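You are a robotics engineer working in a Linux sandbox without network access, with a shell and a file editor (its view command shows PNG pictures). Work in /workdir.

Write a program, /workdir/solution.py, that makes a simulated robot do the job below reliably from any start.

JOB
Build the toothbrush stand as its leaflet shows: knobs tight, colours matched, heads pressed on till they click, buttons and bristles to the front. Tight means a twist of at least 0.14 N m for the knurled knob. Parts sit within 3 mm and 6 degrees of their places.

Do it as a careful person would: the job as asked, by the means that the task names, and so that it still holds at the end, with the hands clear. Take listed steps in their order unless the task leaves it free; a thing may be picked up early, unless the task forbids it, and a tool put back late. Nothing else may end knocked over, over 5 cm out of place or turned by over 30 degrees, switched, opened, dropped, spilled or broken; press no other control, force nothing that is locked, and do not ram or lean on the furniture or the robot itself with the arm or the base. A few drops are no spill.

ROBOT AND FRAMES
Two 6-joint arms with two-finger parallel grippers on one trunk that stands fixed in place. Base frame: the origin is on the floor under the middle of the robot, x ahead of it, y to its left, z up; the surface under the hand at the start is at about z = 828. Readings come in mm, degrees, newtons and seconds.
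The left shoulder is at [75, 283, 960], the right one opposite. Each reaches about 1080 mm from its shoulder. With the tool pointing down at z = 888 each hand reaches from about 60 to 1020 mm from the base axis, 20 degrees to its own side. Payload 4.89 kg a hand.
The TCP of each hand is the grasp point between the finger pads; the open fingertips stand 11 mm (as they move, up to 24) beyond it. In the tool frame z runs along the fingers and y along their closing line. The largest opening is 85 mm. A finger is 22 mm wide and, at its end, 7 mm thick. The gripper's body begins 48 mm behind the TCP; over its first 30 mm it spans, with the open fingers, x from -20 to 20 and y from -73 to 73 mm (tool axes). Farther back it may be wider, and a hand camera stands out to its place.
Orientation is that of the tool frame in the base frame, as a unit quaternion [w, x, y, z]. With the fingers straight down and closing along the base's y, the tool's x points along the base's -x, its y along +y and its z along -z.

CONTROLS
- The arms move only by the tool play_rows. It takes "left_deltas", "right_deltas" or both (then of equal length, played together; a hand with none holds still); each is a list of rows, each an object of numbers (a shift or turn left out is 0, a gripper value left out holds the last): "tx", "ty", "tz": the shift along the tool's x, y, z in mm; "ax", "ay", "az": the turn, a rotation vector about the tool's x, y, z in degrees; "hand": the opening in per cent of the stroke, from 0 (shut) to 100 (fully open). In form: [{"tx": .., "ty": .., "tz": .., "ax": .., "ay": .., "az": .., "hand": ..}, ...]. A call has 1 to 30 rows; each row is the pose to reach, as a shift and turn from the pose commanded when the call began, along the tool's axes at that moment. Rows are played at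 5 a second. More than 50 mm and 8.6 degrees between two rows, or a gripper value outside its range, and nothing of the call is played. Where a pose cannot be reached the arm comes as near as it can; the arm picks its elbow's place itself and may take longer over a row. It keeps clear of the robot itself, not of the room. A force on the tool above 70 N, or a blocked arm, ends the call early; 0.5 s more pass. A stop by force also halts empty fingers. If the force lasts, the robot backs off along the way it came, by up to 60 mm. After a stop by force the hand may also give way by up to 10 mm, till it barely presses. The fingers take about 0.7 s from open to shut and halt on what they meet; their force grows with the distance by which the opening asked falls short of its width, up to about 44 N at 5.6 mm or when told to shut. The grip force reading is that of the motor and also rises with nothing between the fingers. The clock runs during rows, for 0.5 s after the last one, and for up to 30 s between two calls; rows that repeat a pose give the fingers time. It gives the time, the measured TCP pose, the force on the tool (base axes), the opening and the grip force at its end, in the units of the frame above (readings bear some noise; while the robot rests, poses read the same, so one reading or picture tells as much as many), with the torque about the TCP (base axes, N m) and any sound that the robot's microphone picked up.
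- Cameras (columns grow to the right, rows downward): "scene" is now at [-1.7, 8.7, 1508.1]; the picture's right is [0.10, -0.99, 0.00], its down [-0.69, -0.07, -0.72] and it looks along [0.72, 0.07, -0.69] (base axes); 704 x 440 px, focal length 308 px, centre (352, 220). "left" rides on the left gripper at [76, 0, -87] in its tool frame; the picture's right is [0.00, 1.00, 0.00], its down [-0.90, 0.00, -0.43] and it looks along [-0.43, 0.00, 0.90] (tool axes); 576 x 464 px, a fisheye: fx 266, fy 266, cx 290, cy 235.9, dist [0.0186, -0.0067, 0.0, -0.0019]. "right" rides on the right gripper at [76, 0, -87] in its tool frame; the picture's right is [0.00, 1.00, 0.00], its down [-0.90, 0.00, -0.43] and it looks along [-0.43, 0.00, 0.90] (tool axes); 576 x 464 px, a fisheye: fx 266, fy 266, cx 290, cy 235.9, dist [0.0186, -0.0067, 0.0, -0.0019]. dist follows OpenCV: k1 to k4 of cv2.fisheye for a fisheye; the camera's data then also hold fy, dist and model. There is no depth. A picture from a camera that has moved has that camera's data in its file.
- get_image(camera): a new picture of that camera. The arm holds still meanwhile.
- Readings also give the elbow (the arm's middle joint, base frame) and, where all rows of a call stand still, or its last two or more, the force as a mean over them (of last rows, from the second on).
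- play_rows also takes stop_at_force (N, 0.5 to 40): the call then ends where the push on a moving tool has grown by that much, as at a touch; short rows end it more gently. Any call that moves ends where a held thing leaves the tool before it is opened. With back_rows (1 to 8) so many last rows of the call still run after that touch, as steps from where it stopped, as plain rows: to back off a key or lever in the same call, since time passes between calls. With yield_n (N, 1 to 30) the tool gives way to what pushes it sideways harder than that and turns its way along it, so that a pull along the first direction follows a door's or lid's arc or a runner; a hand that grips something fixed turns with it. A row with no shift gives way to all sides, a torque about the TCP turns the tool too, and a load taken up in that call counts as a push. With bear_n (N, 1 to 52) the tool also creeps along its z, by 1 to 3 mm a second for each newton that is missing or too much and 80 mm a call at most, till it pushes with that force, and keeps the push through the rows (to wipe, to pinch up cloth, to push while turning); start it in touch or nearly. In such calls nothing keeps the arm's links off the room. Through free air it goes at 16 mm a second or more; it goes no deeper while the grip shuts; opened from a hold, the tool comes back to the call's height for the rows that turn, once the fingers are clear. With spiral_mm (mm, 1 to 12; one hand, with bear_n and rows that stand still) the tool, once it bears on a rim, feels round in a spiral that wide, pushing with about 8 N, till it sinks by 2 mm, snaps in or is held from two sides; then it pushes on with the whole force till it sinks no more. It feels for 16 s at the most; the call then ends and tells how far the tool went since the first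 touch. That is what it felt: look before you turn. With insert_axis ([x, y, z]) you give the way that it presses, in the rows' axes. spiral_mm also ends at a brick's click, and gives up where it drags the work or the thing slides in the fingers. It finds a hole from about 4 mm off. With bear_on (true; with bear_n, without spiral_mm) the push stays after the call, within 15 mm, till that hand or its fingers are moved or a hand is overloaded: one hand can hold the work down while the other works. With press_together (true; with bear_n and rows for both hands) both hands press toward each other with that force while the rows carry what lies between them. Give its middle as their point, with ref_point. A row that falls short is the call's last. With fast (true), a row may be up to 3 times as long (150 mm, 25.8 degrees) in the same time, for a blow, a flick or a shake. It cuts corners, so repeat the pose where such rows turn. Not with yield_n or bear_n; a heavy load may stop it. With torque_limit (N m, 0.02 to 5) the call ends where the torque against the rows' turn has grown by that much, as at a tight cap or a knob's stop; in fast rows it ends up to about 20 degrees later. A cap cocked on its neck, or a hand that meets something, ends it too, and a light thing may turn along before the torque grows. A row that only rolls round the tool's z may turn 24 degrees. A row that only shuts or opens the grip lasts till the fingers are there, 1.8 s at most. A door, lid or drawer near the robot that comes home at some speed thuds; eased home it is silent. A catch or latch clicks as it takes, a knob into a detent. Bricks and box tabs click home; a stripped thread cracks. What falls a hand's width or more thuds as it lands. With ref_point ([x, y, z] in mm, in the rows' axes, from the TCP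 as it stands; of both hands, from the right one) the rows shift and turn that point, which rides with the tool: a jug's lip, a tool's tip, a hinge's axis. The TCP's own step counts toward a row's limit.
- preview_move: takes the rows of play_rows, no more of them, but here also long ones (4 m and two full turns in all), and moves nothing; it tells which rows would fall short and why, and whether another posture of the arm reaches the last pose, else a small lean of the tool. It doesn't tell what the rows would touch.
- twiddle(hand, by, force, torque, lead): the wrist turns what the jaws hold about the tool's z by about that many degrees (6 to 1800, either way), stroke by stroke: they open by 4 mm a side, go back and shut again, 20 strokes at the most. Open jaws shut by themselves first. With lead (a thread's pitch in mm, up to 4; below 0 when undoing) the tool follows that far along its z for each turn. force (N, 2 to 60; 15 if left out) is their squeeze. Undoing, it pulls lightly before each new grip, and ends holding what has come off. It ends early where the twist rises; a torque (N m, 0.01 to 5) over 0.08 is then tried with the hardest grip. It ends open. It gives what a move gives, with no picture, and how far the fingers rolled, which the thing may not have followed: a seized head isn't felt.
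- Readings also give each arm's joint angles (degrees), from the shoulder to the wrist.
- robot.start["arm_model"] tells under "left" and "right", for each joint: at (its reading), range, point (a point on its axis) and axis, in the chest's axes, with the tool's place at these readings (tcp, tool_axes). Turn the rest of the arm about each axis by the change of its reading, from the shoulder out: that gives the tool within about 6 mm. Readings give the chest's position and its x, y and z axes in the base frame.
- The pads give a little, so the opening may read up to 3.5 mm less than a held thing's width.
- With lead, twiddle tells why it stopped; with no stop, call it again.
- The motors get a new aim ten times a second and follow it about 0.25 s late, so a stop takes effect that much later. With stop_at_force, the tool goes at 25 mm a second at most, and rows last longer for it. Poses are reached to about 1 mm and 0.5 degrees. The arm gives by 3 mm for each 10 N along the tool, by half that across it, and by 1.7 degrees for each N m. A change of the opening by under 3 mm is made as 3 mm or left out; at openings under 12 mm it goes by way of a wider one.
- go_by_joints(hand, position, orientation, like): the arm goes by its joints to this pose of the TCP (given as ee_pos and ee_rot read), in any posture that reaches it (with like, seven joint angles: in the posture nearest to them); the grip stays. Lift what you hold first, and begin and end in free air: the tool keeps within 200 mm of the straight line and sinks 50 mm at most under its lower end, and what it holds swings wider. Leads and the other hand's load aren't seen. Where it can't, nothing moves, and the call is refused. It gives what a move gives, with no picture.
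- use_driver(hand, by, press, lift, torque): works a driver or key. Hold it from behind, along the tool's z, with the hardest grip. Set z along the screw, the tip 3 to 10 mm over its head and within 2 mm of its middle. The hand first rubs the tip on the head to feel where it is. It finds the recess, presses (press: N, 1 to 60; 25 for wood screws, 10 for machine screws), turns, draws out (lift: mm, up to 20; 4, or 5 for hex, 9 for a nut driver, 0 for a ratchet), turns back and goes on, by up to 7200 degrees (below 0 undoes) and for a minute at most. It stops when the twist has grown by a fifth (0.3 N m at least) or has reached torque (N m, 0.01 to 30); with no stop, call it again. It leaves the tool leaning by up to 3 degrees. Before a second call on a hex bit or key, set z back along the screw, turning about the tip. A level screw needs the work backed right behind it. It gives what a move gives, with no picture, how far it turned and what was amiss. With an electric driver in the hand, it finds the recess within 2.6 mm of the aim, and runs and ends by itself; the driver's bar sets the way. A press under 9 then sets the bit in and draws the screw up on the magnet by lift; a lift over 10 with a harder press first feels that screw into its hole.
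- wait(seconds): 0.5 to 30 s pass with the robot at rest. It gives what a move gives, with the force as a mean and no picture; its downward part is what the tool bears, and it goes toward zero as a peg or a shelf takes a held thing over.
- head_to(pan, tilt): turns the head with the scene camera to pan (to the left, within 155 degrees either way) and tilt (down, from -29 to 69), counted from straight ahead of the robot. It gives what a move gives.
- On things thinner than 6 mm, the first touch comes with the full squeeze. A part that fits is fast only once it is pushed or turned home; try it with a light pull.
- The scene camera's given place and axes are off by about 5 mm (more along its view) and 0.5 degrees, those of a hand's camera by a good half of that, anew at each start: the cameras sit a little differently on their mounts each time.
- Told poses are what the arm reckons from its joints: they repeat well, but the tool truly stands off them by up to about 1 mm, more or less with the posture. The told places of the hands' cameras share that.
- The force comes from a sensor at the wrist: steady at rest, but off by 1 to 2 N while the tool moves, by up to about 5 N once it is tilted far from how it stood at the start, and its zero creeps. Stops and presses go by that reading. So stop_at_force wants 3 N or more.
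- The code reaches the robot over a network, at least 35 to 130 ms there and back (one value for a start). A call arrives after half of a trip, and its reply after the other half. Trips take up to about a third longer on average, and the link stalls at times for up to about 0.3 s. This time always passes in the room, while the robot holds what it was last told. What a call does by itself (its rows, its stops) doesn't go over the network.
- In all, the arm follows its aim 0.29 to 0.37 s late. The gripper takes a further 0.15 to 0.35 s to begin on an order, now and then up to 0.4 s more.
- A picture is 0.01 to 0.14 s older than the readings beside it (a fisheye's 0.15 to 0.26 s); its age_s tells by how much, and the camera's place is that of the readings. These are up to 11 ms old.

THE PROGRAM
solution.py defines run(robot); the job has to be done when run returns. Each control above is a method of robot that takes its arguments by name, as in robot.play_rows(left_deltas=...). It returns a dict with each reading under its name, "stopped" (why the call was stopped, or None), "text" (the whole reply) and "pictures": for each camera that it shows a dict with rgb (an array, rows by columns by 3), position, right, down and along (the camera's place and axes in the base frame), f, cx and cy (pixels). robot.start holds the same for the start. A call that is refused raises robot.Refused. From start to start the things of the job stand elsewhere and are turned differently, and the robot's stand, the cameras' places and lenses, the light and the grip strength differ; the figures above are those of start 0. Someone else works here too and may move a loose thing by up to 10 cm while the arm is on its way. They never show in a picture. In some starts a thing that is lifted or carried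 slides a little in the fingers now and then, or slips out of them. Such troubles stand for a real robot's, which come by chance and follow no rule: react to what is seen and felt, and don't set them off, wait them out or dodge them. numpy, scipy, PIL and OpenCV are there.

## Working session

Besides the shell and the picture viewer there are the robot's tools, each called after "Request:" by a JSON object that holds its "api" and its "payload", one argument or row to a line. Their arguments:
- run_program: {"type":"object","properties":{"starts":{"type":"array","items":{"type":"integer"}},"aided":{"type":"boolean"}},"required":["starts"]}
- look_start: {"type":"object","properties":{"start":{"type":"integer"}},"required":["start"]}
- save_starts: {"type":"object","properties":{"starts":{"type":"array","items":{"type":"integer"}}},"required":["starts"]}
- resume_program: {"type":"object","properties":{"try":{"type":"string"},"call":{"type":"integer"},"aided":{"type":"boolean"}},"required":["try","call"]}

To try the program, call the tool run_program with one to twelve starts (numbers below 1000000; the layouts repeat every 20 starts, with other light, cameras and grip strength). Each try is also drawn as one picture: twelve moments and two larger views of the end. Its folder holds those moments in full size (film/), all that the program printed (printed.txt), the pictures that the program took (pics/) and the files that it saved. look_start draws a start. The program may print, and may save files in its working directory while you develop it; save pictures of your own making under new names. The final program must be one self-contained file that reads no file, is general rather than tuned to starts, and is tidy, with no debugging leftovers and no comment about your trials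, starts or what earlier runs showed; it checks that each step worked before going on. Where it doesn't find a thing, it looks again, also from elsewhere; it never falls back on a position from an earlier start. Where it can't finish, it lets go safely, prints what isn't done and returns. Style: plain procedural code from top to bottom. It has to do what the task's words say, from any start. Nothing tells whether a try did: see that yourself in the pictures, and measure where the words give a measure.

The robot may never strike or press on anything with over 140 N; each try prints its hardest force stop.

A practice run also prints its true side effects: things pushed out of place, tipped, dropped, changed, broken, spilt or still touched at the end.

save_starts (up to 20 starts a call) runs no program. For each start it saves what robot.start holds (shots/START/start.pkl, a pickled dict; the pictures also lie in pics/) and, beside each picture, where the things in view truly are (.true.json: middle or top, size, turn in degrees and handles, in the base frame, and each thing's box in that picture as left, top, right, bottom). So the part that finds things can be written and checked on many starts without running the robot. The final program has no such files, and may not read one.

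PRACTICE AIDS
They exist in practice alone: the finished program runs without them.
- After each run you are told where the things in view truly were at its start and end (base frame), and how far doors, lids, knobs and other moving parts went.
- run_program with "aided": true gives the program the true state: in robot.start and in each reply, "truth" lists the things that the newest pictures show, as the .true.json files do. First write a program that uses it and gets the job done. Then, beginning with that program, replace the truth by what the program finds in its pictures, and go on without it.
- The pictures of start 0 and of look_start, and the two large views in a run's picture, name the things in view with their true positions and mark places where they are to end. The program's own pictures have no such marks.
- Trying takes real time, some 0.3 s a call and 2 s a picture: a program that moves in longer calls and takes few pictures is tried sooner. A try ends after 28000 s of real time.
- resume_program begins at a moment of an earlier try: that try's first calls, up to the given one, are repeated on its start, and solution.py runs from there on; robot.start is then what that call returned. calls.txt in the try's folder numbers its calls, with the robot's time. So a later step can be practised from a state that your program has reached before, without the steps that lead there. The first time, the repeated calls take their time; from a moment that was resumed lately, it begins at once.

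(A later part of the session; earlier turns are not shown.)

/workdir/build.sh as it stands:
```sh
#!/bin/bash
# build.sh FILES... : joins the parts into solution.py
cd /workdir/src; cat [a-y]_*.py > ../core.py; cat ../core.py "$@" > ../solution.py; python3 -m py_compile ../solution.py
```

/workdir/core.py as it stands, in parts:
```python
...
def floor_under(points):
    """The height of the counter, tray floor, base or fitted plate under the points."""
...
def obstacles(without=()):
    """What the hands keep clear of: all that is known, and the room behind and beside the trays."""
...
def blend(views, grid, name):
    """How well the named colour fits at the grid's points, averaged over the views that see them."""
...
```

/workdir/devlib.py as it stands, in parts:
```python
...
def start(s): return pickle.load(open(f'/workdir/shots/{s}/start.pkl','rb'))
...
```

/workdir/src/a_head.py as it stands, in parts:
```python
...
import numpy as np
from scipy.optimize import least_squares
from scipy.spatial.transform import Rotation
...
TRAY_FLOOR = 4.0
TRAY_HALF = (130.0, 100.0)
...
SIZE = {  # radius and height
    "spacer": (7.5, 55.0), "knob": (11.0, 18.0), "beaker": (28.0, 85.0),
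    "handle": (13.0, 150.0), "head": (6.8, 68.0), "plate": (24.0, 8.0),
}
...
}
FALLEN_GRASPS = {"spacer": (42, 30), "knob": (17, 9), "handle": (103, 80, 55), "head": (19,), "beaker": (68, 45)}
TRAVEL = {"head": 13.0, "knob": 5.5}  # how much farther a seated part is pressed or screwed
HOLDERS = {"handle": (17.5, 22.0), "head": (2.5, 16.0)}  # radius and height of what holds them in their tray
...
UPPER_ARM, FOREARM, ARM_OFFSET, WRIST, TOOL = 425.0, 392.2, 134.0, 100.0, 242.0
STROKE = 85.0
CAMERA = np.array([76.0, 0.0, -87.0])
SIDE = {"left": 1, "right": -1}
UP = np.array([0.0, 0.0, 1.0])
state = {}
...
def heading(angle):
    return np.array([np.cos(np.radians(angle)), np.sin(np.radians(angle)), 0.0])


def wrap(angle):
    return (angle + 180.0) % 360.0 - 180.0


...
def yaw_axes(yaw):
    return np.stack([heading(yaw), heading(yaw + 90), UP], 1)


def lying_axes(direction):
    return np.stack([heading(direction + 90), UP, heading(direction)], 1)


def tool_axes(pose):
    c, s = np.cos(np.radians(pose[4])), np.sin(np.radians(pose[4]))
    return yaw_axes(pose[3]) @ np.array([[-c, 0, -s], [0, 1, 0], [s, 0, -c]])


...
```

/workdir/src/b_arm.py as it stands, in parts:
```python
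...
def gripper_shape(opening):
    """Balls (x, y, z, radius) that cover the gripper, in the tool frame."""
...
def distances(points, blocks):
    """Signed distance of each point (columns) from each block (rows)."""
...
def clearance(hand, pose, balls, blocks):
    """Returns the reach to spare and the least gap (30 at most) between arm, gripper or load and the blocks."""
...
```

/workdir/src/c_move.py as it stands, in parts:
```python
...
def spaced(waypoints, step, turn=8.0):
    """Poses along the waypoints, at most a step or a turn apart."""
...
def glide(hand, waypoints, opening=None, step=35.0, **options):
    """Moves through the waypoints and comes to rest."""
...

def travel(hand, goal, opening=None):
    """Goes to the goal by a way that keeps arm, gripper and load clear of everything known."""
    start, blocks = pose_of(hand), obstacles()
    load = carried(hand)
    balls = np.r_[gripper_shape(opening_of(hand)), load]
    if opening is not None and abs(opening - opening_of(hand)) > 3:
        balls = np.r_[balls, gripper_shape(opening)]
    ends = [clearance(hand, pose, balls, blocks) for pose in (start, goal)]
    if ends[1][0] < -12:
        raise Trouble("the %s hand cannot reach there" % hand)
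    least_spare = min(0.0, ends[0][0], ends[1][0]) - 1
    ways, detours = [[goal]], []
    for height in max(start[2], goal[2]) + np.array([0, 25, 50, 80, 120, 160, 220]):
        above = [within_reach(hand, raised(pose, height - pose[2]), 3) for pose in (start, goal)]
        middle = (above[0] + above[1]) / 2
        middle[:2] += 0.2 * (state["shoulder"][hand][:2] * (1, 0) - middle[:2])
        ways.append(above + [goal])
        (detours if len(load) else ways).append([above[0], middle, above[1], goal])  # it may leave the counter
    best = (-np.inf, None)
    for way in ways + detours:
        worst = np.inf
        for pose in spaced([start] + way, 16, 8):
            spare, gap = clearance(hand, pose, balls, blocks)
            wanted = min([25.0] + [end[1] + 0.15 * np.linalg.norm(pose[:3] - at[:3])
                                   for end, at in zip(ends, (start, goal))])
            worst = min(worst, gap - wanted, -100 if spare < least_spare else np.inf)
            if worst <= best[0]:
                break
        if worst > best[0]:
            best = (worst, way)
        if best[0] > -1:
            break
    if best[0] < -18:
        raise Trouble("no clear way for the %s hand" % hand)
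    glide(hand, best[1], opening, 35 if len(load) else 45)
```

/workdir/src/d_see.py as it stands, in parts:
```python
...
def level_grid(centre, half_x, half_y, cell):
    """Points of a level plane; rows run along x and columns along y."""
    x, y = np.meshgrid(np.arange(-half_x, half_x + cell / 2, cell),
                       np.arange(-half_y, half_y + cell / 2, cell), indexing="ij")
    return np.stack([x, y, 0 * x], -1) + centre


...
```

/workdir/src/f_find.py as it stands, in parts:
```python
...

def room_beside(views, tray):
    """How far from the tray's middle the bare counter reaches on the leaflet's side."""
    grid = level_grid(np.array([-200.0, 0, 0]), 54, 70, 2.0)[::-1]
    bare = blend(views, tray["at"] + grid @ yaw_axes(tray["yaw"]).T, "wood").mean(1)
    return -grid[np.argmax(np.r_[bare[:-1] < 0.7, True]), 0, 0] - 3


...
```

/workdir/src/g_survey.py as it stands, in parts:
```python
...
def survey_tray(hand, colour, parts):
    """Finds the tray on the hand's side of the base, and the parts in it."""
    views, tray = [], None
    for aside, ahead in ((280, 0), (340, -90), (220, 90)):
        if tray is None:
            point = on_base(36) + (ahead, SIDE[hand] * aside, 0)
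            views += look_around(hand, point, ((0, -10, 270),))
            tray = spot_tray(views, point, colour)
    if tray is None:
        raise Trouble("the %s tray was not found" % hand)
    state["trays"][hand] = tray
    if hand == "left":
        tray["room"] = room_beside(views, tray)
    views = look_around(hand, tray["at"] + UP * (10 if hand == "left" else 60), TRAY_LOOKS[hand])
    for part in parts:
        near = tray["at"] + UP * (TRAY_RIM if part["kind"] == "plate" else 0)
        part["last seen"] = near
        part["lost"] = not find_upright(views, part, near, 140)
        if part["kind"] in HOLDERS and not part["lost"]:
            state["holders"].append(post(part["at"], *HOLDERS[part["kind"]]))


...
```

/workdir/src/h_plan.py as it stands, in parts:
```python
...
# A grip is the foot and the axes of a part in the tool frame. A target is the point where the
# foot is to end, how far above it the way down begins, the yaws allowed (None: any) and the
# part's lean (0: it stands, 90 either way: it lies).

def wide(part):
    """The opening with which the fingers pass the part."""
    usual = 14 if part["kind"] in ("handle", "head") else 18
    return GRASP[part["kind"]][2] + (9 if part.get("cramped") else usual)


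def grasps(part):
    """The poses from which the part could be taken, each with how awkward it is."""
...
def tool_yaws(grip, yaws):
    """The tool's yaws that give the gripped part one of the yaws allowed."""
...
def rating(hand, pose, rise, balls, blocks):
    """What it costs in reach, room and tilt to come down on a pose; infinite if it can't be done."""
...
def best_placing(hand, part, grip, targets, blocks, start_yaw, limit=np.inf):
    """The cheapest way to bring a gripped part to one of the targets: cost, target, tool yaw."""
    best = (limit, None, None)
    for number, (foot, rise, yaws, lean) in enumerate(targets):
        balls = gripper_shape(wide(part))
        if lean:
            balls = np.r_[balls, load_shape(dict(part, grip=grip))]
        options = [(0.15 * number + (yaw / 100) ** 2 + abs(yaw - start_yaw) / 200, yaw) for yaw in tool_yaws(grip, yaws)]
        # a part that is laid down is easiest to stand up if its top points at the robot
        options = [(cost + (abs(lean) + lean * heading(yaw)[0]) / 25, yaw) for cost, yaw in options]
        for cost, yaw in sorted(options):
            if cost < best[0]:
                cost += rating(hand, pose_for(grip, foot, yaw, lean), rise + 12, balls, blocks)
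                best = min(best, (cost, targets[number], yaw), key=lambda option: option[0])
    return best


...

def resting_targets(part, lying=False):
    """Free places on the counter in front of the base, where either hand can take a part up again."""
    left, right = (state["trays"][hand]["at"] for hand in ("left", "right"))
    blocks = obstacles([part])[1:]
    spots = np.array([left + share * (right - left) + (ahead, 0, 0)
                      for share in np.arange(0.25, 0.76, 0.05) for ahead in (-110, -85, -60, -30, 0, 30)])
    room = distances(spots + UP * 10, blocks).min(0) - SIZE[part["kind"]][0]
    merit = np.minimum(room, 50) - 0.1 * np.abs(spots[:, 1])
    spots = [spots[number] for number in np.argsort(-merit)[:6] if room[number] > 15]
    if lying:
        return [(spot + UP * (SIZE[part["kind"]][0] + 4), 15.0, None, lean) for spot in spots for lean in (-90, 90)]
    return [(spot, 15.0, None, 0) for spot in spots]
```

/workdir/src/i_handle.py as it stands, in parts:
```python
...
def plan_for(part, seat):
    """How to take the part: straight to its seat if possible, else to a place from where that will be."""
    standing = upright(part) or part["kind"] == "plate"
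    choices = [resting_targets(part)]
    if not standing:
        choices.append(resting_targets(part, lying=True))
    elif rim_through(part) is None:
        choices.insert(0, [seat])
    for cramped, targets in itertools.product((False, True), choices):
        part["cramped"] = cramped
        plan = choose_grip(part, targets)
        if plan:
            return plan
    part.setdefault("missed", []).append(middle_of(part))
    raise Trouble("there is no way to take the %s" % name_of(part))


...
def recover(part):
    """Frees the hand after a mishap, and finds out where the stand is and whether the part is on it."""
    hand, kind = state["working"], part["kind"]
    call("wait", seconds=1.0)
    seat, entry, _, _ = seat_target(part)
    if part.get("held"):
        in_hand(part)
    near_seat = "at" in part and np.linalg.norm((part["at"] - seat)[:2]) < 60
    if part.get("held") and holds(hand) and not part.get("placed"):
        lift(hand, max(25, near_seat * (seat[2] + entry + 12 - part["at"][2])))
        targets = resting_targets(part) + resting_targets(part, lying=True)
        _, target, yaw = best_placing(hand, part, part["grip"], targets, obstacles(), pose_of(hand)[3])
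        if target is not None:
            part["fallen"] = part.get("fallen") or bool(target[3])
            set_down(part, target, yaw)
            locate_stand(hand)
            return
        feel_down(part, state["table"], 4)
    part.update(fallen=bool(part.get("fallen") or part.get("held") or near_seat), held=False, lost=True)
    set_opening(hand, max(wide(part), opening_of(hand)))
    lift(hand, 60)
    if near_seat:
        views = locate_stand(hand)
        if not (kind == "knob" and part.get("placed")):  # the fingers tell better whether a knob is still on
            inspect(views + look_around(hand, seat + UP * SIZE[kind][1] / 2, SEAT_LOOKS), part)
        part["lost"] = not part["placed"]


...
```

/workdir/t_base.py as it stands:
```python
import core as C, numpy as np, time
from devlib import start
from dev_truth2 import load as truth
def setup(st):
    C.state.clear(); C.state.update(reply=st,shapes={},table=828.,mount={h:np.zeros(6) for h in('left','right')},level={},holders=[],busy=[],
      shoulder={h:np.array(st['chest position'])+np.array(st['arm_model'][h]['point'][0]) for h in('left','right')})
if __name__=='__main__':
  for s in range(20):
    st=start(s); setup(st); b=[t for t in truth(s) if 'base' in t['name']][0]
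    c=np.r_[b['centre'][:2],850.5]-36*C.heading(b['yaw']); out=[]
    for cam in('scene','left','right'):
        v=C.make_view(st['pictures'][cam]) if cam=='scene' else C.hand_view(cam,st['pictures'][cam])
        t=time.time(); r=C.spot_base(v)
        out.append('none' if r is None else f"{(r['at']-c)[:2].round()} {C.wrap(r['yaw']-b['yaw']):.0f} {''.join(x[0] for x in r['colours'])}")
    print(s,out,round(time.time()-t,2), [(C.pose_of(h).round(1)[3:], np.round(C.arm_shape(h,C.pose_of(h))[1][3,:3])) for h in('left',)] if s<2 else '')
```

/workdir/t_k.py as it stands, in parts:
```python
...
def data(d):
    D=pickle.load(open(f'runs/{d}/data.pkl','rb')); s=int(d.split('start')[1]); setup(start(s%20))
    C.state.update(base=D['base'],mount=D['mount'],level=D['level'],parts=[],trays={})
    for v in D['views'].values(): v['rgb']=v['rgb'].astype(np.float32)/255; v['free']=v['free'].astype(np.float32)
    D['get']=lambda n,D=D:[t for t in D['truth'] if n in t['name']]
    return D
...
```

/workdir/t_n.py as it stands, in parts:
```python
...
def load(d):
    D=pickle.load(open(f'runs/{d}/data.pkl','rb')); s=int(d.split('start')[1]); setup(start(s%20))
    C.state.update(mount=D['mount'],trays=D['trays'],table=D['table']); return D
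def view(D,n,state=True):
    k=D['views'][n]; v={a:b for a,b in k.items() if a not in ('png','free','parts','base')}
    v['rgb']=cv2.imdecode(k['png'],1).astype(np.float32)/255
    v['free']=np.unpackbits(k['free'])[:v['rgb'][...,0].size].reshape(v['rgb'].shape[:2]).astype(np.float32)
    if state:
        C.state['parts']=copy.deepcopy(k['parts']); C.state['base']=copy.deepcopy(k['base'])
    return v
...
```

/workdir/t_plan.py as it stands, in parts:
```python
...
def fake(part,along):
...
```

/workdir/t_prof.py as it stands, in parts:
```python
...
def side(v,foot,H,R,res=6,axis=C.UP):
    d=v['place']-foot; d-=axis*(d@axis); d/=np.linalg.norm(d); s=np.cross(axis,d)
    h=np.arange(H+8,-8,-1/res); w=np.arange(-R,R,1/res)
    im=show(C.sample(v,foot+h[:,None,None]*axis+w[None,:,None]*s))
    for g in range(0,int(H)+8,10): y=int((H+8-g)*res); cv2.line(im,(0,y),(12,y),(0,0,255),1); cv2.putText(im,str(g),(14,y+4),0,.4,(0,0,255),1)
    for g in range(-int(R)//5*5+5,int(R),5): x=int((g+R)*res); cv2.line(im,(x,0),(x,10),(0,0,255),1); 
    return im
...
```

```bash
cd /workdir && cat t_plan.py t_fall.py t_rand.py t_n.py mkdrop2.py src/z_drop.py; ls runs | tail -30
```

```text
import core as C, numpy as np, time, sys
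from t_base import setup
from devlib import start
from dev_truth2 import load as truth
from t_fit import tpart
def world(s):
    st=start(s); setup(st); T=truth(s); get=lambda n:[t for t in T if n in t['name']]
    b=get('base')[0]; C.state.update(working='left',base=dict(at=np.r_[b['centre'][:2],850.5]-36*C.heading(b['yaw']),yaw=b['yaw'],colours=list(C.COLOURS)))
    P=[p for p in map(tpart,T) if p]
    for p in P:
        p['last seen']=p['at']
        if p['kind'] in C.HOLDERS: C.state['holders'].append(C.post(p['at'],*C.HOLDERS[p['kind']]))
        p['axes']=C.yaw_axes(p.pop('yaw')); p['lost']=False
        if p['kind'] not in('handle','head'): del p['colour']
    pl=get('plate')[0]
    C.state.update(parts=P,trays=dict(left=dict(at=np.r_[pl['centre'][:2],828]-65*C.heading(pl['yaw']+90),yaw=pl['yaw'],room=160),right=dict(at=np.r_[np.mean([t['centre'] for t in get('brush h')],0)[:2],828],yaw=get('handle')[0]['yaw'])))
def fake(part,along):
    part['along']=along; out=[]
    for i in range(3):
        t=time.time(); d=C.choose_grip(part,[C.seat_target(part)]); plan=d or C.choose_grip(part,C.resting_targets(part)); t=time.time()-t
        if plan is None: out.append('FAIL'); break
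        h,pose,tg,yaw=plan; C.state['working']=h; g=C.grip_at(part,pose[:3],C.tool_axes(pose)); q=C.pose_for(g,tg[0],yaw)
        out.append(f"{h[0]}{pose[3]:.0f}>{yaw:.0f}"+(f"/{pose[4]:.0f}" if abs(pose[4])>1 else '')+('' if d else '*')+(f'({t:.1f}s)' if t>.8 else ''))
        part['at']=tg[0].copy(); part['axes']=C.tool_axes(q)@g[1]
        if d: break
    part['placed']=part['done']=True; part['at']=C.seat_target(part)[0]-C.UP*{'head':13,'knob':5.5}.get(part['kind'],0)
    print(part['kind'][:2]+':'+','.join(out),end=' ')
if __name__=='__main__':
  C.install=fake; C.survey=lambda:None
  for s in (map(int,sys.argv[1:]) if sys.argv[1:] else range(20)):
    world(s); print(s,end=' '); C.build(); print()
"""Random fallen poses: how many regrasps the planner needs to get the part to its seat."""
import core as C, numpy as np, sys, time, t_plan, os
ORDER=['spacer','plate','knob','handle','head','beaker']
def scene(n):
    rng=np.random.default_rng(n); t_plan.world(n%20); S=C.state; S['busy']=[]
    kind=['head','handle','spacer','beaker','knob'][(n//20)%5]
    for k in ORDER:
        places={'spacer':C.RODS,'knob':C.RODS,'plate':[0],'beaker':[C.RING]}.get(k,C.DISCS); ps=C.parts_of(k)
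        stop=rng.integers(len(ps)) if k==kind else 99
        for i,(p,a) in enumerate(zip(ps,places)):
            p['along']=a
            if i==stop: break
            p.update(placed=True,at=C.seat_target(p)[0]-C.UP*C.TRAVEL.get(k,0),axes=C.yaw_axes(S['base']['yaw']))
        if k==kind: break
    src=p['at'].copy(); dst=C.seat_target(p)[0]; r,L=C.SIZE[kind]
    while True:
        mid=src+rng.random()*(dst-src)+rng.normal(0,55,3); d=rng.uniform(0,360)
        pts=mid+np.outer(np.linspace(-L/2+r*.7,L/2-r*.7,7),C.heading(d)); fl=C.floor_under(pts); pts[:,2]=fl+r
        if np.ptp(fl)<1 and fl[0]<860 and C.distances(pts,C.obstacles([p])[1:]).min()>r-.5 and mid[0]>S['trays']['left']['at'][0]-150: break
    p.update(at=pts[3]-L/2*C.heading(d),axes=C.lying_axes(d),fallen=True); return p
def one(n):
    p=scene(n); out=[]; where=np.round(C.middle_of(p)-C.on_base(0)).astype(int).tolist(); t0=time.time()
    for i in range(7):
        seat=C.seat_target(p)
        try: h,pose,tg,yaw=C.plan_for(p,seat)
        except C.Trouble: out.append('FAIL'); break
        p.setdefault('tried',[]).append(pose); C.state['working']=h
        if tg is seat: break
        g=C.grip_at(p,pose[:3],C.tool_axes(pose)); q=C.pose_for(g,tg[0],yaw,tg[3]); A=C.tool_axes(q)@g[1]
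        p['at']=tg[0].copy()
        if tg[3]: p['at'][2]=828+C.SIZE[p['kind']][0]; p['axes']=C.lying_axes(C.bearing(A[:,2])); out.append(f'L{C.bearing(A[:,2]):.0f}')
        else: p['axes']=C.yaw_axes(np.random.default_rng(n+i).uniform(0,360) if i==0 or out[-1][0]=='L' else C.bearing(A[:,0])); out.append('S')
    else: out.append('LOOP')
    return n,p['kind'],where,out,round(time.time()-t0)
if __name__=='__main__':
    import multiprocessing as M, collections
    with M.Pool(2) as P: R=P.map(one,range(int(sys.argv[1]),int(sys.argv[2])),1)
    for k in ORDER:
        if any(r[1]==k for r in R): print(k,dict(collections.Counter(r[3][-1] if r[3][-1:] in(['FAIL'],['LOOP']) else len(r[3]) for r in R if r[1]==k)))
    for r in [r for r in R if len(r[3])>2 or 'FAIL' in r[3]][:int(os.environ.get('N',14))]: print(r)
    print('max cpu',max(r[4] for r in R))
"""Kinematic mock on randomly changed layouts: how often planning or travel gives up."""
import sys,os,numpy as np,copy,time
from scipy.spatial.transform import Rotation as R
from devlib import start
import t_plan, core as S
LOG=[]
class Robot:
    class Refused(Exception): pass
    def __init__(s,st): s.start=st; s.r=dict(st); s.yaw={'left':0.,'right':0.}; s.minx=9e9; s.maxz=0
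    def out(s,stopped=None,text=''): s.r.update(stopped=stopped,text=text,time=s.r['time']+1); return dict(s.r)
    def play_rows(s,**k):
        h='left' if 'left_deltas' in k else 'right'; p,A=S.measured(h)
        for row in k[h+'_deltas']:
            v=np.array([row.get(c,0) for c in('tx','ty','tz','ax','ay','az')])
            B=A@R.from_rotvec(v[3:],degrees=True).as_matrix(); s.yaw[h]+=S.wrap(np.degrees(np.arctan2(-B[0,1],B[1,1]))-s.yaw[h])
            if 'hand' in row:
                o=row['hand']*.85; part=CUR[0]
                s.r[h+'_opening']=S.GRASP[part['kind']][2]-.4 if o<20.5 and (o==0 or part['kind']=='knob') else o
            if any(q.get('held')==h for q in S.state['parts']): s.minx=min(s.minx,(p+A@v[:3])[0]-S.state['trays']['left']['at'][0])
        x,y,z,w=R.from_matrix(B).as_quat(); s.r[h+'_ee_pos']=p+A@v[:3]; s.r[h+'_ee_rot']=[w,x,y,z]
        s.r[h+'_joint angles']=[0]*6+[s.yaw[h]*(1 if h=='left' else -1)]
        return s.out(None,'heard: snap')
    def twiddle(s,**k): return s.out(None,'rose to the torque asked for')
    def wait(s,**k): return s.out()
CUR=[None]; _install=S.install
def install(p,a): CUR[0]=p; _install(p,a)
S.install=install; S.look=lambda h:None; S.fit_outline=lambda v,o,at,ax,*a:(at,ax,.8,80); S.spot_plate=lambda *a:[]; S.spot_base=lambda *a:None
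def fu(v,p,*a,**k): return True
S.find_upright=fu
def search(p): p['lost']=p['fallen']=False; return True
S.search=search; S.work_loose=lambda p:None
FR=[]
def ly(v,p):
    place,A=S.measured(S.state['working']); cam=place+A@(76,0,-87); off=cam-p['at']-85*S.UP; by=S.state['base']['yaw']
    FR.append((round(S.wrap(S.bearing(off)-by+90)),round(np.degrees(np.arcsin(off[2]/np.linalg.norm(off)))),round(np.linalg.norm(off))))
    if TURN and not p.get('devturned'): p['devturned']=1; return by+np.random.uniform(-180,180)
    return by
S.label_yaw=ly; TURN=os.environ.get('TURN')
S.print=lambda *a:LOG.append(' '.join(x if isinstance(x,str) else repr(x) for x in a))
_cg=S.choose_grip
def cg(p,t):
    t0=time.time(); r=_cg(p,t)
    if r and p.get('cramped'): LOG.append(f"cramped {p['kind']} {np.round(r[1][3:])}")
    if r and len(t)>1: LOG.append(f"rest {p['kind']}")
    if time.time()-t0>4: LOG.append(f"slow {time.time()-t0:.0f}")
    return r
S.choose_grip=cg
def make(n):
    rng=np.random.default_rng(n); s=n%20; t_plan.world(s); W=copy.deepcopy({k:S.state[k] for k in('base','parts','trays','holders')})
    tr=W['trays']['left']; tr['room']=rng.choice([136,138,148,160,180])+5; A=S.yaw_axes(tr['yaw']); info=[]
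    if n>=20:
        for kind,lo,hi in (('beaker',(30,-68),(98,0)),('spacer',(-125,-92),(60,20))):
            for p in [p for p in W['parts'] if p['kind']==kind]:
                while True:
                    q=rng.uniform(lo,hi)
                    if kind=='spacer' and rng.random()<.6: q[0]=rng.uniform(-122,-95)
                    at=tr['at']+A@np.r_[q,4]
                    if all(np.linalg.norm((at-o['at'])[:2])>S.SIZE[kind][0]+S.SIZE[o['kind']][0]+6 for o in W['parts'] if o is not p and o['kind']!='plate'): break
                p['at']=at; info.append(np.round(q).astype(int).tolist())
    return s,W,info
def one(n):
    s,W,info=make(n); LOG.clear(); FR.clear()
    def survey():
        S.state.update(base=W['base'],trays=W['trays'],holders=W['holders']); S.use('left'); pool=list(W['parts'])
        for p in S.state['parts']:
            q=[q for q in pool if q['kind']==p['kind'] and q.get('colour')==p.get('colour')][0]; pool=[x for x in pool if x is not q]; p.update(q); p['axes']=R.from_rotvec(np.random.normal(0,.002,3)).as_matrix()@p['axes']; p['at']=p['at']+np.random.normal(0,.3,3)
    S.survey=survey; r=Robot(start(s)); S.run(r)
    out=[]
    for l in LOG:
        if l not in out and l!='The stand is built.': out.append(l[:70])
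    return f"{n} room {W['trays']['left']['room']} {info} minx {r.minx:.0f} {out} {[f[:2] for f in FR if f[:2]!=(0,45)]}"
if __name__=='__main__':
    import multiprocessing as M
    with M.Pool(os.cpu_count()) as P:
        for l in P.imap(one,(range(int(sys.argv[1]),int(sys.argv[2])) if len(sys.argv)==3 else map(int,sys.argv[1:]))): print(l,flush=True)
import core as C, numpy as np, pickle, cv2, sys, copy
from t_base import setup
from devlib import start
def load(d):
    D=pickle.load(open(f'runs/{d}/data.pkl','rb')); s=int(d.split('start')[1]); setup(start(s%20))
    C.state.update(mount=D['mount'],trays=D['trays'],table=D['table']); return D
def view(D,n,state=True):
    k=D['views'][n]; v={a:b for a,b in k.items() if a not in ('png','free','parts','base')}
    v['rgb']=cv2.imdecode(k['png'],1).astype(np.float32)/255
    v['free']=np.unpackbits(k['free'])[:v['rgb'][...,0].size].reshape(v['rgb'].shape[:2]).astype(np.float32)
    if state:
        C.state['parts']=copy.deepcopy(k['parts']); C.state['base']=copy.deepcopy(k['base'])
    return v
def cur(D,n): return C.state['parts'][D['views'][n]['part']]
def show(rgb,g=0.7): return (255*np.clip(rgb,0,1)**g).astype(np.uint8)[:,:,::-1].copy()
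def tile(ims,cols,out='v/a.png'):
    ims=list(ims)
    while len(ims)%cols: ims.append(ims[0]*0)
    cv2.imwrite(out,np.vstack([np.hstack(ims[i:i+cols]) for i in range(0,len(ims),cols)]))
def label(im,t): cv2.putText(im,str(t),(5,15),0,.5,(0,255,255),1); return im
def sheet(D,ns,cols=3,scale=1):
    tile([label(cv2.resize(show(view(D,n,False)['rgb']),None,fx=scale,fy=scale,interpolation=cv2.INTER_AREA),f"{n} {D['views'][n]['tag']}") for n in ns],cols)
def draw(v,outline,at,axes,reach=2,k=3,w=190,h=240):
    im=cv2.resize(show(v['rgb']),None,fx=k,fy=k,interpolation=cv2.INTER_CUBIC); P=[]
    for s in outline(v,at,axes):
        if not len(s[0]): continue
        n,o,f,sight=C.find_edges(v,s,reach)
        for p,q,ok in zip(C.project(v,s[0]),C.project(v,s[0]+n*o[:,None]),f):
            cv2.circle(im,tuple(((p+.5)*k).astype(int)),1,(0,0,255),-1); P.append((p+.5)*k)
            if ok: cv2.circle(im,tuple(((q+.5)*k).astype(int)),1,(0,255,255),-1)
    c=np.clip((np.min(P,0)+np.max(P,0))/2,(w,h),np.array(im.shape[1::-1])-(w,h)).astype(int); return im[c[1]-h:c[1]+h,c[0]-w:c[0]+w].copy()
def tr(v,part):
    c=[t for t in (v['truth'] or []) if part['kind'] in t['name'] and part.get('colour','') in t['name'] and 'tray' not in t['name']]
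    if not c: return None
    mid=part['at']+part['axes'][:,2]*C.SIZE[part['kind']][1]/2
    return min(c,key=lambda t:np.linalg.norm(t['centre']-mid))
def named(v,n): return [t for t in (v['truth'] or []) if n in t['name']]
if __name__=='__main__':
    D=load(sys.argv[1]); sheet(D,[int(a) for a in sys.argv[2:]])
"""mkdrop.py 'layout:kindN@frac,...' ... : dev build that opens the fingers in mid-carry, to practise the recovery."""
import sys,subprocess,numpy as np,t_plan,core
table={}
for a in sys.argv[1:]:
    s,spec=a.split(':'); t_plan.world(int(s)%20); b=core.state['base']
    table[(round(b['at'][0]),round(b['at'][1]),round(b['yaw']))]={d.split('@')[0]:float(d.split('@')[1]) for d in spec.split(',') if d}
open('src/z_drop.py','w').write('''
DROPS=%r
SEEN={}
_glide=glide
def glide(hand,waypoints,opening=None,step=35.,**o):
    held=[p for p in state['parts'] if p.get('held')==hand]
    if held and 'hover' in [f.function for f in _insp.stack(0)[1:4]] and not held[0].get('devseen'):
        p=held[0]; p['devseen']=True; SEEN[p['kind']]=SEEN.get(p['kind'],0)+1; b=state['base']
        drops=DROPS[min(DROPS,key=lambda k:np.linalg.norm(np.subtract(k,(*b['at'][:2],b['yaw']))))]
        frac=drops.get(p['kind']+str(SEEN[p['kind']]))
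        if frac is not None:
            start=pose_of(hand); poses=spaced([start]+list(waypoints),step); k=min(int(frac*len(poses)) if frac<1 else int(frac)-2,27); poses=(poses+poses[-1:]*3)[:k+3]
            place,axes=measured(hand)
            rows=[make_row(axes.T@(q[:3]-place),Rotation.from_matrix(axes.T@tool_axes(q)).as_rotvec(degrees=True)) for q in poses]
            rows[k]['hand']=min(100,(GRASP[p['kind']][2]+9)/.85); play(hand,rows); set_opening(hand,0)
            q=state['robot'].get_image(camera=hand)
            say('DROPPED',name_of(p),status(hand),[(t['centre'],t['yaw'],t['tilt']) for t in q.get('truth',[]) if p['kind'] in t['name'] and p.get('colour','') in t['name']])
            raise Trouble('dev drop')
    _glide(hand,waypoints,opening,step,**o)
_fbr=face_by_row
def face_by_row(parts):
    _fbr(parts); b=state['base']; drops=DROPS[min(DROPS,key=lambda k:np.linalg.norm(np.subtract(k,(*b['at'][:2],b['yaw']))))]
    for p in parts:
        if p['kind']=='handle' and 'axes' in p: p['axes']=yaw_axes(drops.get(p['colour'],0))@p['axes']
def build():
    survey()
    rods = sorted(RODS, key=lambda along: -on_base(along)[1]); ok=True
    for kind, places in (("spacer", rods), ("plate", [0.0]), ("knob", rods)):
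        for along, part in zip(places, sorted(parts_of(kind), key=awkwardness)):
            if ok or kind=='spacer':
                install(part, along); ok=ok and (part.get('placed') or kind=='knob')
    discs = sorted(zip(DISCS, state["base"]["colours"]), key=lambda disc: -on_base(disc[0])[1])
    for along, colour in discs[:2]:
        if ok: install(parts_of("handle", colour=colour)[0], along)
    install(parts_of("beaker")[0], RING)
_call2=call
def call(name,**k):
    return {'text':'torque asked'} if name=='twiddle' else _call2(name,**k)
'''%table)
subprocess.run('./build.sh dev.txt z_drop.py && sed -i "s/turned + sweep < 5.3 \* 360/turned < 300/" solution.py',shell=True)

DROPS={(657, 64, -95): {'spacer1': 6.0, 'spacer2': 8.0, 'knob1': 6.0, 'knob2': 8.0, 'handle1': 7.0, 'handle2': 9.0, 'beaker1': 7.0}, (679, 68, -91): {'spacer1': 7.0, 'spacer2': 6.0, 'knob1': 7.0, 'knob2': 6.0, 'handle1': 8.0, 'handle2': 10.0, 'beaker1': 6.0}, (697, 124, -90): {'spacer1': 8.0, 'spacer2': 7.0, 'knob1': 8.0, 'knob2': 7.0, 'handle1': 9.0, 'handle2': 6.0, 'beaker1': 8.0}, (776, 5, -92): {'spacer1': 6.0, 'spacer2': 9.0, 'knob1': 6.0, 'knob2': 9.0, 'handle1': 10.0, 'handle2': 8.0, 'beaker1': 9.0}}
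SEEN={}
_glide=glide
def glide(hand,waypoints,opening=None,step=35.,**o):
    held=[p for p in state['parts'] if p.get('held')==hand]
    if held and 'hover' in [f.function for f in _insp.stack(0)[1:4]] and not held[0].get('devseen'):
        p=held[0]; p['devseen']=True; SEEN[p['kind']]=SEEN.get(p['kind'],0)+1; b=state['base']
        drops=DROPS[min(DROPS,key=lambda k:np.linalg.norm(np.subtract(k,(*b['at'][:2],b['yaw']))))]
        frac=drops.get(p['kind']+str(SEEN[p['kind']]))
        if frac is not None:
            start=pose_of(hand); poses=spaced([start]+list(waypoints),step); k=min(int(frac*len(poses)) if frac<1 else int(frac)-2,27); poses=(poses+poses[-1:]*3)[:k+3]
            place,axes=measured(hand)
            rows=[make_row(axes.T@(q[:3]-place),Rotation.from_matrix(axes.T@tool_axes(q)).as_rotvec(degrees=True)) for q in poses]
            rows[k]['hand']=min(100,(GRASP[p['kind']][2]+9)/.85); play(hand,rows); set_opening(hand,0)
            q=state['robot'].get_image(camera=hand)
            say('DROPPED',name_of(p),status(hand),[(t['centre'],t['yaw'],t['tilt']) for t in q.get('truth',[]) if p['kind'] in t['name'] and p.get('colour','') in t['name']])
            raise Trouble('dev drop')
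    _glide(hand,waypoints,opening,step,**o)
_fbr=face_by_row
def face_by_row(parts):
    _fbr(parts); b=state['base']; drops=DROPS[min(DROPS,key=lambda k:np.linalg.norm(np.subtract(k,(*b['at'][:2],b['yaw']))))]
    for p in parts:
        if p['kind']=='handle' and 'axes' in p: p['axes']=yaw_axes(drops.get(p['colour'],0))@p['axes']
def build():
    survey()
    rods = sorted(RODS, key=lambda along: -on_base(along)[1]); ok=True
    for kind, places in (("spacer", rods), ("plate", [0.0]), ("knob", rods)):
        for along, part in zip(places, sorted(parts_of(kind), key=awkwardness)):
            if ok or kind=='spacer':
                install(part, along); ok=ok and (part.get('placed') or kind=='knob')
    discs = sorted(zip(DISCS, state["base"]["colours"]), key=lambda disc: -on_base(disc[0])[1])
    for along, colour in discs[:2]:
        if ok: install(parts_of("handle", colour=colour)[0], along)
    install(parts_of("beaker")[0], RING)
_call2=call
def call(name,**k):
    return {'text':'torque asked'} if name=='twiddle' else _call2(name,**k)
020_start50
020_start53
021_start61
021_start62
021_start63
021_start68
021_start70
021_start75
021_start76
021_start79
022_start81
022_start83
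022_start88
022_start90
023_start95
023_start96
023_start98
023_start99
024_start100
024_start102
024_start105
024_start106
025_start104
025_start112
025_start113
025_start117
026_start107
026_start109
026_start110
026_start111
```

```bash
cd /workdir && cat t_y.py | head -40; ls -la runs/*/data.pkl | awk '{print $5,$9}' | tail -40 | column -c 200; nproc
```

```text
from t_n import *
import glob,os
ims=[]
for d in sorted(glob.glob('runs/0[12]*')):
    d=d[5:]
    if d<'016' or not os.path.exists(f'runs/{d}/data.pkl'): continue
    D=load(d)
    if len(D['trays'])<2: continue
    V=[view(D,n) for n in range(24)]; view(D,23)
    L,R=(D['trays'][h]['at'] for h in('left','right')); mid=(L+R)/2; out=[]
    for sh in (0.3,0.5,0.7):
        p=L+sh*(R-L); g=C.level_grid(p+(-170,0,0),70,30,2.)[::-1]; w=C.blend(V[12:20],g,'wood').mean(1)
        k=np.argmax(w>0.7); k+=np.argmax(np.r_[w[k:]<0.5,True]); out.append(int(g[min(k,len(g)-1),0,0]-p[0]))
    print(d,int(d.split('start')[1])%20,out,'base',int(C.state['base']['at'][0]-mid[0]),round(C.state['base']['yaw']),'trays',round(C.bearing(R-L)),D['trays']['left']['yaw'],D['trays']['right']['yaw'])
    if len(ims)<12 and d>'022':
        g=C.level_grid(mid+(0,0,0),260,420,2.)[::-1,::-1]; ims.append(label(show(np.median([C.sample(v,g) for v in (V[0],V[12],V[13],V[8],V[20])],0)),d))
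tile(ims,3)
2bash: column: command not found
```

```bash
cd /workdir && cat > t_y.py <<'EOF'
from t_n import *
import glob,os
def bare_reach(views, start, way):
    grid = C.level_grid(np.array([54.0, 0, 0]), 54, 70, 2.0)
    bare = C.blend(views, start + grid @ C.yaw_axes(way).T, "wood").mean(1)
    return grid[np.argmax(np.r_[bare[:-1] < 0.7, True]), 0, 0]
for d in sorted(glob.glob('runs/0[12]*')):
    d=d[5:]
    if d<'016' or not os.path.exists(f'runs/{d}/data.pkl'): continue
    D=load(d)
    if len(D['trays'])<2: continue
    V=[view(D,n) for n in range(24)]; view(D,23)
    L,R=(D['trays'][h]['at'] for h in('left','right')); mid=(L+R)/2; out=[]
    p=mid; g=C.level_grid(p+(-170,0,0),70,30,2.)[::-1]; w=C.blend(V[12:20],g,'wood').mean(1)
    k=np.argmax(w>0.7); k+=np.argmax(np.r_[w[k:]<0.5,True]); ref=int(g[min(k,len(g)-1),0,0]-p[0])
    for h,n in (('right',8),('left',20)):
        t=D['trays'][h]; s=t['at']+(-112,0,0); out.append(int(s[0]-bare_reach([V[n]],s,180)-mid[0]))
    print(d[4:],ref,out,'dx',int(L[0]-R[0]),'base',int(C.state['base']['at'][0]-mid[0]),end=' | ')
EOF
python3 t_y.py
```

```text
start26 -152 [-147, -146] dx -12 base -17 | start29 -132 [-134, -133] dx 21 base -21 | start31 -142 [-140, -139] dx 0 base 16 | start34 -152 [-151, -148] dx 18 base 3 | start33 -140 [-145, -142] dx 30 base 21 | start40 -144 [-141, -142] dx 27 base -3 | start61 -142 [-144, -143] dx 17 base -10 | start62 -146 [-144, -145] dx 8 base 12 | start63 -146 [-148, -147] dx -2 base 52 | start68 -144 [-140, -139] dx 9 base -2 | start70 -146 [-142, -141] dx -2 base -13 | start75 -138 [-137, -136] dx -9 base 20 | start76 -152 [-151, -148] dx 15 base 68 | start79 -148 [-147, -146] dx 6 base 38 | start81 -146 [-144, -143] dx 17 base -10 | start83 -156 [-150, -151] dx -6 base 47 | start88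 -148 [-142, -141] dx 12 base -4 | start90 -142 [-142, -143] dx -6 base -14 | start95 -134 [-135, -136] dx -8 base 20 | start98 -146 [-143, -140] dx 6 base 72 | start100 -146 [-140, -141] dx 29 base -5 | start102 -146 [-144, -143] dx 9 base 12 | start105 -136 [-135, -136] dx -12 base 2 | start106 -146 [-138, -141] dx -10 base -15 | start104 -144 [-144, -143] dx -11 base 31 | start112 -150 [-150, -149] dx -3 base 18 | start113 -150 [-145, -146] dx 31 base 19 | start117 -150 [-146, -145] dx -3 base 11 | 
```

```bash
cd /workdir && python3 - <<'EOF'
import re
def sub(f,a,b):
    s=open('src/'+f).read(); assert s.count(a)==1,(f,a,s.count(a)); open('src/'+f,'w').write(s.replace(a,b))
sub('f_find.py','''def room_beside(views, tray):
    """How far from the tray's middle the bare counter reaches on the leaflet's side."""
    grid = level_grid(np.array([-200.0, 0, 0]), 54, 70, 2.0)[::-1]
    bare = blend(views, tray["at"] + grid @ yaw_axes(tray["yaw"]).T, "wood").mean(1)
    return -grid[np.argmax(np.r_[bare[:-1] < 0.7, True]), 0, 0] - 3
''','''def bare_reach(views, point, way, least):
    """How far from a point the counter, followed from some way off, stays bare in a direction."""
    grid = level_grid(np.array([least + 54.0, 0, 0]), 54, 70, 2.0)
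    bare = blend(views, point + grid @ yaw_axes(way).T, "wood").mean(1)
    return grid[np.argmax(np.r_[bare[:-1] < 0.7, True]), 0, 0] - 3
''')
sub('g_survey.py','''        tray["room"] = room_beside(views, tray)
''','''        tray["room"] = bare_reach(views, tray["at"], tray["yaw"] + 180, TRAY_HALF[0] + 16)
        state["edge"] = tray["at"][0] - bare_reach(views, tray["at"], 180, TRAY_HALF[1] + 12)
''')
sub('c_move.py','''def travel(hand, goal, opening=None):''','''def low_ways(hand, start, goal, balls, blocks):
    """Ways on which a load stays low and over the counter, so that it cannot fall far; the best comes first."""
    tracks, ways = [[goal]], []
    for lane in (start[0], goal[0], *(state["edge"] + np.arange(50, 211, 40))):
        tracks.append([np.r_[lane, start[1:]], np.r_[lane, goal[1:]], goal])
    for track in tracks:
        poses = np.array([start] + spaced([start] + track, CARRY_STEP))
        poses[:, 2] = lowest = min(start[2], goal[2])
        poses[[0, -1], 2] = start[2], goal[2]
        for pose in poses[1:-1]:
            while (gap := clearance(hand, pose, balls, blocks)[1]) < 22 and pose[2] < lowest + 220:
                pose[2] += max(6, 22 - gap)
        heights = np.minimum(np.maximum.accumulate(poses[:, 2]), np.maximum.accumulate(poses[::-1, 2])[::-1])
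        poses[:, 2] = maximum_filter1d(heights, 3)
        risk = poses[:, 2] - lowest + 40 + 2 * np.maximum(state["edge"] + 80 - poses[:, 0], 0)
        ways.append((risk.sum(), list(poses) + [goal]))
    return [way for _, way in sorted(ways, key=lambda way: way[0])]


def travel(hand, goal, opening=None):''')
sub('c_move.py','''    ways, detours = [[goal]], []
''','''    ways, detours = low_ways(hand, start, goal, balls, blocks) if len(load) else [[goal]], []
    margin, step = (16.0, CARRY_STEP) if len(load) else (25.0, 45.0)
''')
sub('c_move.py','''wanted = min([25.0] + [end[1]''','''wanted = min([margin] + [end[1]''')
sub('c_move.py','''                                   for end, at in zip(ends, (start, goal))])''','''                                     for end, at in zip(ends, (start, goal))])''')
sub('c_move.py','''glide(hand, best[1], opening, 35 if len(load) else 45)''','''glide(hand, best[1], opening, step)''')
sub('a_head.py','''from scipy.optimize''','''from scipy.ndimage import maximum_filter1d
from scipy.optimize''')
sub('a_head.py','''STROKE = 85.0
''','''STROKE = 85.0
CARRY_STEP = 20.0
''')
sub('a_head.py','''FALLEN_GRASPS = {"spacer": (42, 30), "knob": (17, 9), "handle": (103, 80, 55), "head": (19,), "beaker": (68, 45)}
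''','''FALLEN_GRASPS = {  # the heights at which a lying part may be taken, the best first
    "spacer": (42, 30, 52, 13, 3), "knob": (17, 9, 1), "handle": (103, 80, 55, 30, 8),
    "head": (19,), "beaker": (68, 45, 17, 82, 3),
}
''')
sub('h_plan.py','''        # a part that is laid down is easiest to stand up if its top points at the robot
        options = [(cost + (abs(lean) + lean * heading(yaw)[0]) / 25, yaw) for cost, yaw in options]
''','')
sub('h_plan.py','''        options = [(0.15 * number + (yaw / 100) ** 2 + abs(yaw - start_yaw) / 200, yaw) for yaw in tool_yaws(grip, yaws)]
''','''        options = [(0.15 * number + (yaw / 100) ** 2 + abs(yaw - start_yaw) / 200, yaw)
                   for yaw in (yaws if lean else tool_yaws(grip, yaws))]
''')
sub('h_plan.py','''# foot is to end, how far above it the way down begins, the yaws allowed (None: any) and the
# part's lean (0: it stands, 90 either way: it lies).''','''# foot is to end, how far above it the way down begins, the yaws allowed (None: any) and the
# part's lean (0: it stands; 90 either way: it lies, and the yaws are the tool's).''')
s=open('src/h_plan.py').read(); i=s.index('def resting_targets')
s=s[:i]+'''def free_spots(part, reach):
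    """Places on the counter or in a tray for a part that reaches so far to either side, each with its merit."""
    left, right = (state["trays"][hand]["at"] for hand in ("left", "right"))
    blocks = obstacles([part])
    blocks = blocks[blocks[:, 2] + blocks[:, 14] > state["table"] + TRAY_FLOOR + 1]  # all but the floors
    spots = level_grid((left + right) / 2 - (40, 0, 0), 80, 400, 20.0).reshape(-1, 3)
    spots[:, 2] = floor_under(spots)
    spots = spots[spots[:, 2] < state["table"] + TRAY_FLOOR + 1]
    points = (spots[:, None] + np.linspace(-reach, reach, 7) + UP * 10).reshape(-1, 3)
    room, inside = (gaps.reshape(-1, 7).min(1) - SIZE[part["kind"]][0]
                    for gaps in (distances(points, blocks).min(0), points[:, 0] - state["edge"]))
    merit = np.minimum(room, 45) + np.minimum(inside, 45) - 0.08 * np.abs(spots[:, 1])
    return [(merit[number], spots[number]) for number in np.flatnonzero((room > 12) & (inside > 15))]


def standing_targets(part):
    """Free places where the part can be stood, to be taken up again in another way."""
    spots = []
    for _, spot in sorted(free_spots(part, np.zeros(3)), key=lambda option: -option[0]):
        if len(spots) < 8 and all(np.linalg.norm(spot - taken) > 35 for taken in spots):
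            spots.append(spot)
    return [(spot, 15.0, None, 0) for spot in spots]


def lying_targets(part):
    """Free places where the part can be laid so that a hand can then take it from its top end and stand it up."""
    (radius, length), blocks, targets = SIZE[part["kind"]], obstacles([part]), []
    options = [(merit - 20 * heading(way)[0], spot, way) for way in range(90, 271, 30)
               for merit, spot in free_spots(part, heading(way) * (length / 2 - 0.5 * radius))]
    for _, spot, way in sorted(options, key=lambda option: -option[0])[:80]:
        laid = dict(part, at=spot + UP * radius - heading(way) * length / 2, axes=lying_axes(way), cramped=False)
        steep = [pose for pose, cost in grasps(laid) if tool_axes(pose)[:, 2] @ heading(way) < -0.5]
        if len(targets) < 24 and any(rating(hand, pose, 40, gripper_shape(wide(laid)), blocks) < np.inf
                                     for pose in steep[:10] for hand in SIDE):
            targets += [(laid["at"] + UP * 4, 15.0, (wrap(way + 90 - lean),), lean) for lean in (-90, 90)]
    return targets
'''
open('src/h_plan.py','w').write(s)
sub('i_handle.py','''    choices = [resting_targets(part)]
    if not standing:
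        choices.append(resting_targets(part, lying=True))''','''    choices = [standing_targets(part)]
    if not standing:
        choices.append(lying_targets(part))''')
sub('i_handle.py','''        targets = resting_targets(part) + resting_targets(part, lying=True)
''','''        targets = standing_targets(part) + lying_targets(part)
''')
s=open('t_plan.py').read()
s=s.replace("resting_targets","standing_targets").replace("def fake(","    C.state['edge']=(C.state['trays']['left']['at'][0]+C.state['trays']['right']['at'][0])/2-[132,141,150][s%3]\ndef fake(")
open('t_plan.py','w').write(s)
s=open('t_rand.py').read()
s=s.replace("for k in('base','parts','trays','holders')}","for k in('base','parts','trays','holders','edge')}").replace("S.state.update(base=W['base'],","S.state.update(edge=W['edge'],base=W['base'],")
open('t_rand.py','w').write(s)
EOF
grep -n "resting_targets\|room_beside" -r src *.py | grep -v "^solution\|^core"; ./build.sh z_none.py; python3 --version; cat t_mock.py | head -60; time python3 t_fall.py 0 100
```

```text
t_leaf.py:4:    tray=C.spot_tray([V['La']],C.on_base(36)+[0,280,0],'black'); print([C.room_beside([V[n]],tray) for n in('La','Lb','Lc')])
Python 3.13.15
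"""Kinematic mock: exercises the control flow of solution.py (perception stubbed) to catch Python errors."""
import sys,os,numpy as np,copy,importlib.util
from scipy.spatial.transform import Rotation as R
from devlib import start
import t_plan, core
s=int(sys.argv[1]); P=float(sys.argv[2]); rng=np.random.default_rng(s)
t_plan.world(s); W=copy.deepcopy({k:core.state[k] for k in('base','parts','trays','holders')}); st=start(s)
spec=importlib.util.spec_from_file_location('sol','solution.py'); S=importlib.util.module_from_spec(spec)
os.makedirs('/tmp/mock',exist_ok=True); spec.loader.exec_module(S); S.OUT=open('/tmp/mock/out.txt','w'); os.chdir('/tmp/mock')
class Robot:
    class Refused(Exception): pass
    def __init__(s):
        s.start=st; s.r=dict(st); s.yaw={'left':0.,'right':0.}
    def out(s,stopped=None,text=''): s.r.update(stopped=stopped,text=text,time=s.r['time']+1); return dict(s.r)
    def play_rows(s,**k):
        h='left' if 'left_deltas' in k else 'right'; rows=k[h+'_deltas']; assert 1<=len(rows)<=30
        p,A=S.measured(h); prev=np.zeros(6); stopped=None
        for row in rows:
            v=np.array([row.get(c,0) for c in('tx','ty','tz','ax','ay','az')]); d=v-prev
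            assert np.linalg.norm(d[:3])<=50.01,d
            dr=np.degrees((R.from_rotvec(prev[3:],degrees=True).inv()*R.from_rotvec(v[3:],degrees=True)).magnitude())
            assert dr<=8.61 or (dr<=24.01 and not np.any(v[:5])),(dr,v); prev=v
            B=A@R.from_rotvec(v[3:],degrees=True).as_matrix(); s.yaw[h]+=S.wrap(np.degrees(np.arctan2(-B[0,1],B[1,1]))-s.yaw[h])
            if 'hand' in row:
                assert 0<=row['hand']<=100; o=row['hand']*.85; part=S.state['parts'][S.state.get('DEVPART') or 0]
                s.r[h+'_opening']=S.GRASP[part['kind']][2]-.4 if o<20.5 and (o==0 or part['kind']=='knob') else o
        x,y,z,w=R.from_matrix(B).as_quat(); s.r[h+'_ee_pos']=p+A@v[:3]; s.r[h+'_ee_rot']=[w,x,y,z]
        s.r[h+'_joint angles']=[0]*6+[s.yaw[h]*(1 if h=='left' else -1)]
        if len(S.carried(h)) and len(rows)>6 and 'stop_at_force' not in k and rng.random()<P: s.r[h+'_opening']=0; stopped='held thing left'
        return s.out(stopped,'heard: snap' if rng.random()<.3 else '')
    def twiddle(s,**k): return s.out(None,'rose to the torque asked for')
    def wait(s,**k): return s.out()
    def get_image(s,camera): return dict(s.r,pictures=st['pictures'])
def survey():
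    S.state.update(base=W['base'],trays=W['trays'],holders=W['holders']); S.use('left'); pool=list(W['parts'])
    for p in S.state['parts']:
        q=[q for q in pool if q['kind']==p['kind'] and q.get('colour')==p.get('colour')][0]; pool=[x for x in pool if x is not q]; p.update(q); p['axes']=R.from_rotvec(np.random.normal(0,.002,3)).as_matrix()@p['axes']; p['at']=p['at']+np.random.normal(0,.3,3)
S.survey=survey
real=S.fit_outline
def fo(views,outline,at,axes,*a):
    real(views[:1],outline,at,axes,*a); ok=rng.random()>P; S.LAST[0]=at
    return at,axes,.8*ok,80*ok
S.fit_outline=fo
ru,rl=S.find_upright,S.find_lying
def fu(views,part,near,spread,*a):
    ru(views[:1],dict(part),near,min(spread,25),*a)
    if part.get('lost'):
        if 'at' not in part:
            if part.get('fallen') and part['kind']!='plate' and not part.get('was') : return False
            part.update(at=np.r_[part['last seen'][:2] if part['kind']!='plate' else (640,0),828.],axes=S.yaw_axes(-70)); part['was']=False
        return S.upright(part)
    return rng.random()>P
def fl(views,part,near,spread):
    rl(views[:1],dict(part,axes=np.eye(3)),near,25)
    if 'at' not in part: part.update(at=np.array([640,30,828+S.SIZE[part['kind']][0]]),axes=S.lying_axes(rng.uniform(0,360)),was=True)
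    return True
S.find_upright,S.find_lying=fu,fl
rly=S.label_yaw
def ly(v,p):
    rly(v,p); return None if rng.random()<P else S.state['base']['yaw']+(rng.random()<.3)*rng.uniform(-40,40)
spacer {2: 6, 1: 12, 'FAIL': 2}
knob {1: 6, 2: 9, 'FAIL': 5}
handle {'FAIL': 8, 1: 9, 2: 3}
head {1: 12, 2: 7, 'FAIL': 1}
beaker {1: 17, 2: 2, 'FAIL': 1}
(19, 'head', [-106, -217, -16], ['FAIL'], 1)
(20, 'handle', [41, -56, 13], ['FAIL'], 3)
(22, 'handle', [153, -213, -10], ['FAIL'], 1)
(31, 'handle', [-39, 14, 13], ['FAIL'], 3)
(32, 'handle', [-53, -71, -10], ['FAIL'], 3)
(33, 'handle', [-37, -214, -10], ['FAIL'], 3)
(36, 'handle', [-86, -301, -6], ['FAIL'], 3)
(37, 'handle', [162, -87, -10], ['FAIL'], 2)
(39, 'handle', [-66, -220, -10], ['FAIL'], 3)
(45, 'spacer', [17, 301, -11], ['FAIL'], 2)
(56, 'spacer', [-25, 325, -11], ['FAIL'], 2)
(70, 'beaker', [41, -15, 28], ['FAIL'], 3)
(87, 'knob', [2, 185, -8], ['FAIL'], 2)
(96, 'knob', [-57, -90, -12], ['FAIL'], 2)
max cpu 11
real	2m52.886s
user	5m37.089s
sys	0m4.018s
```

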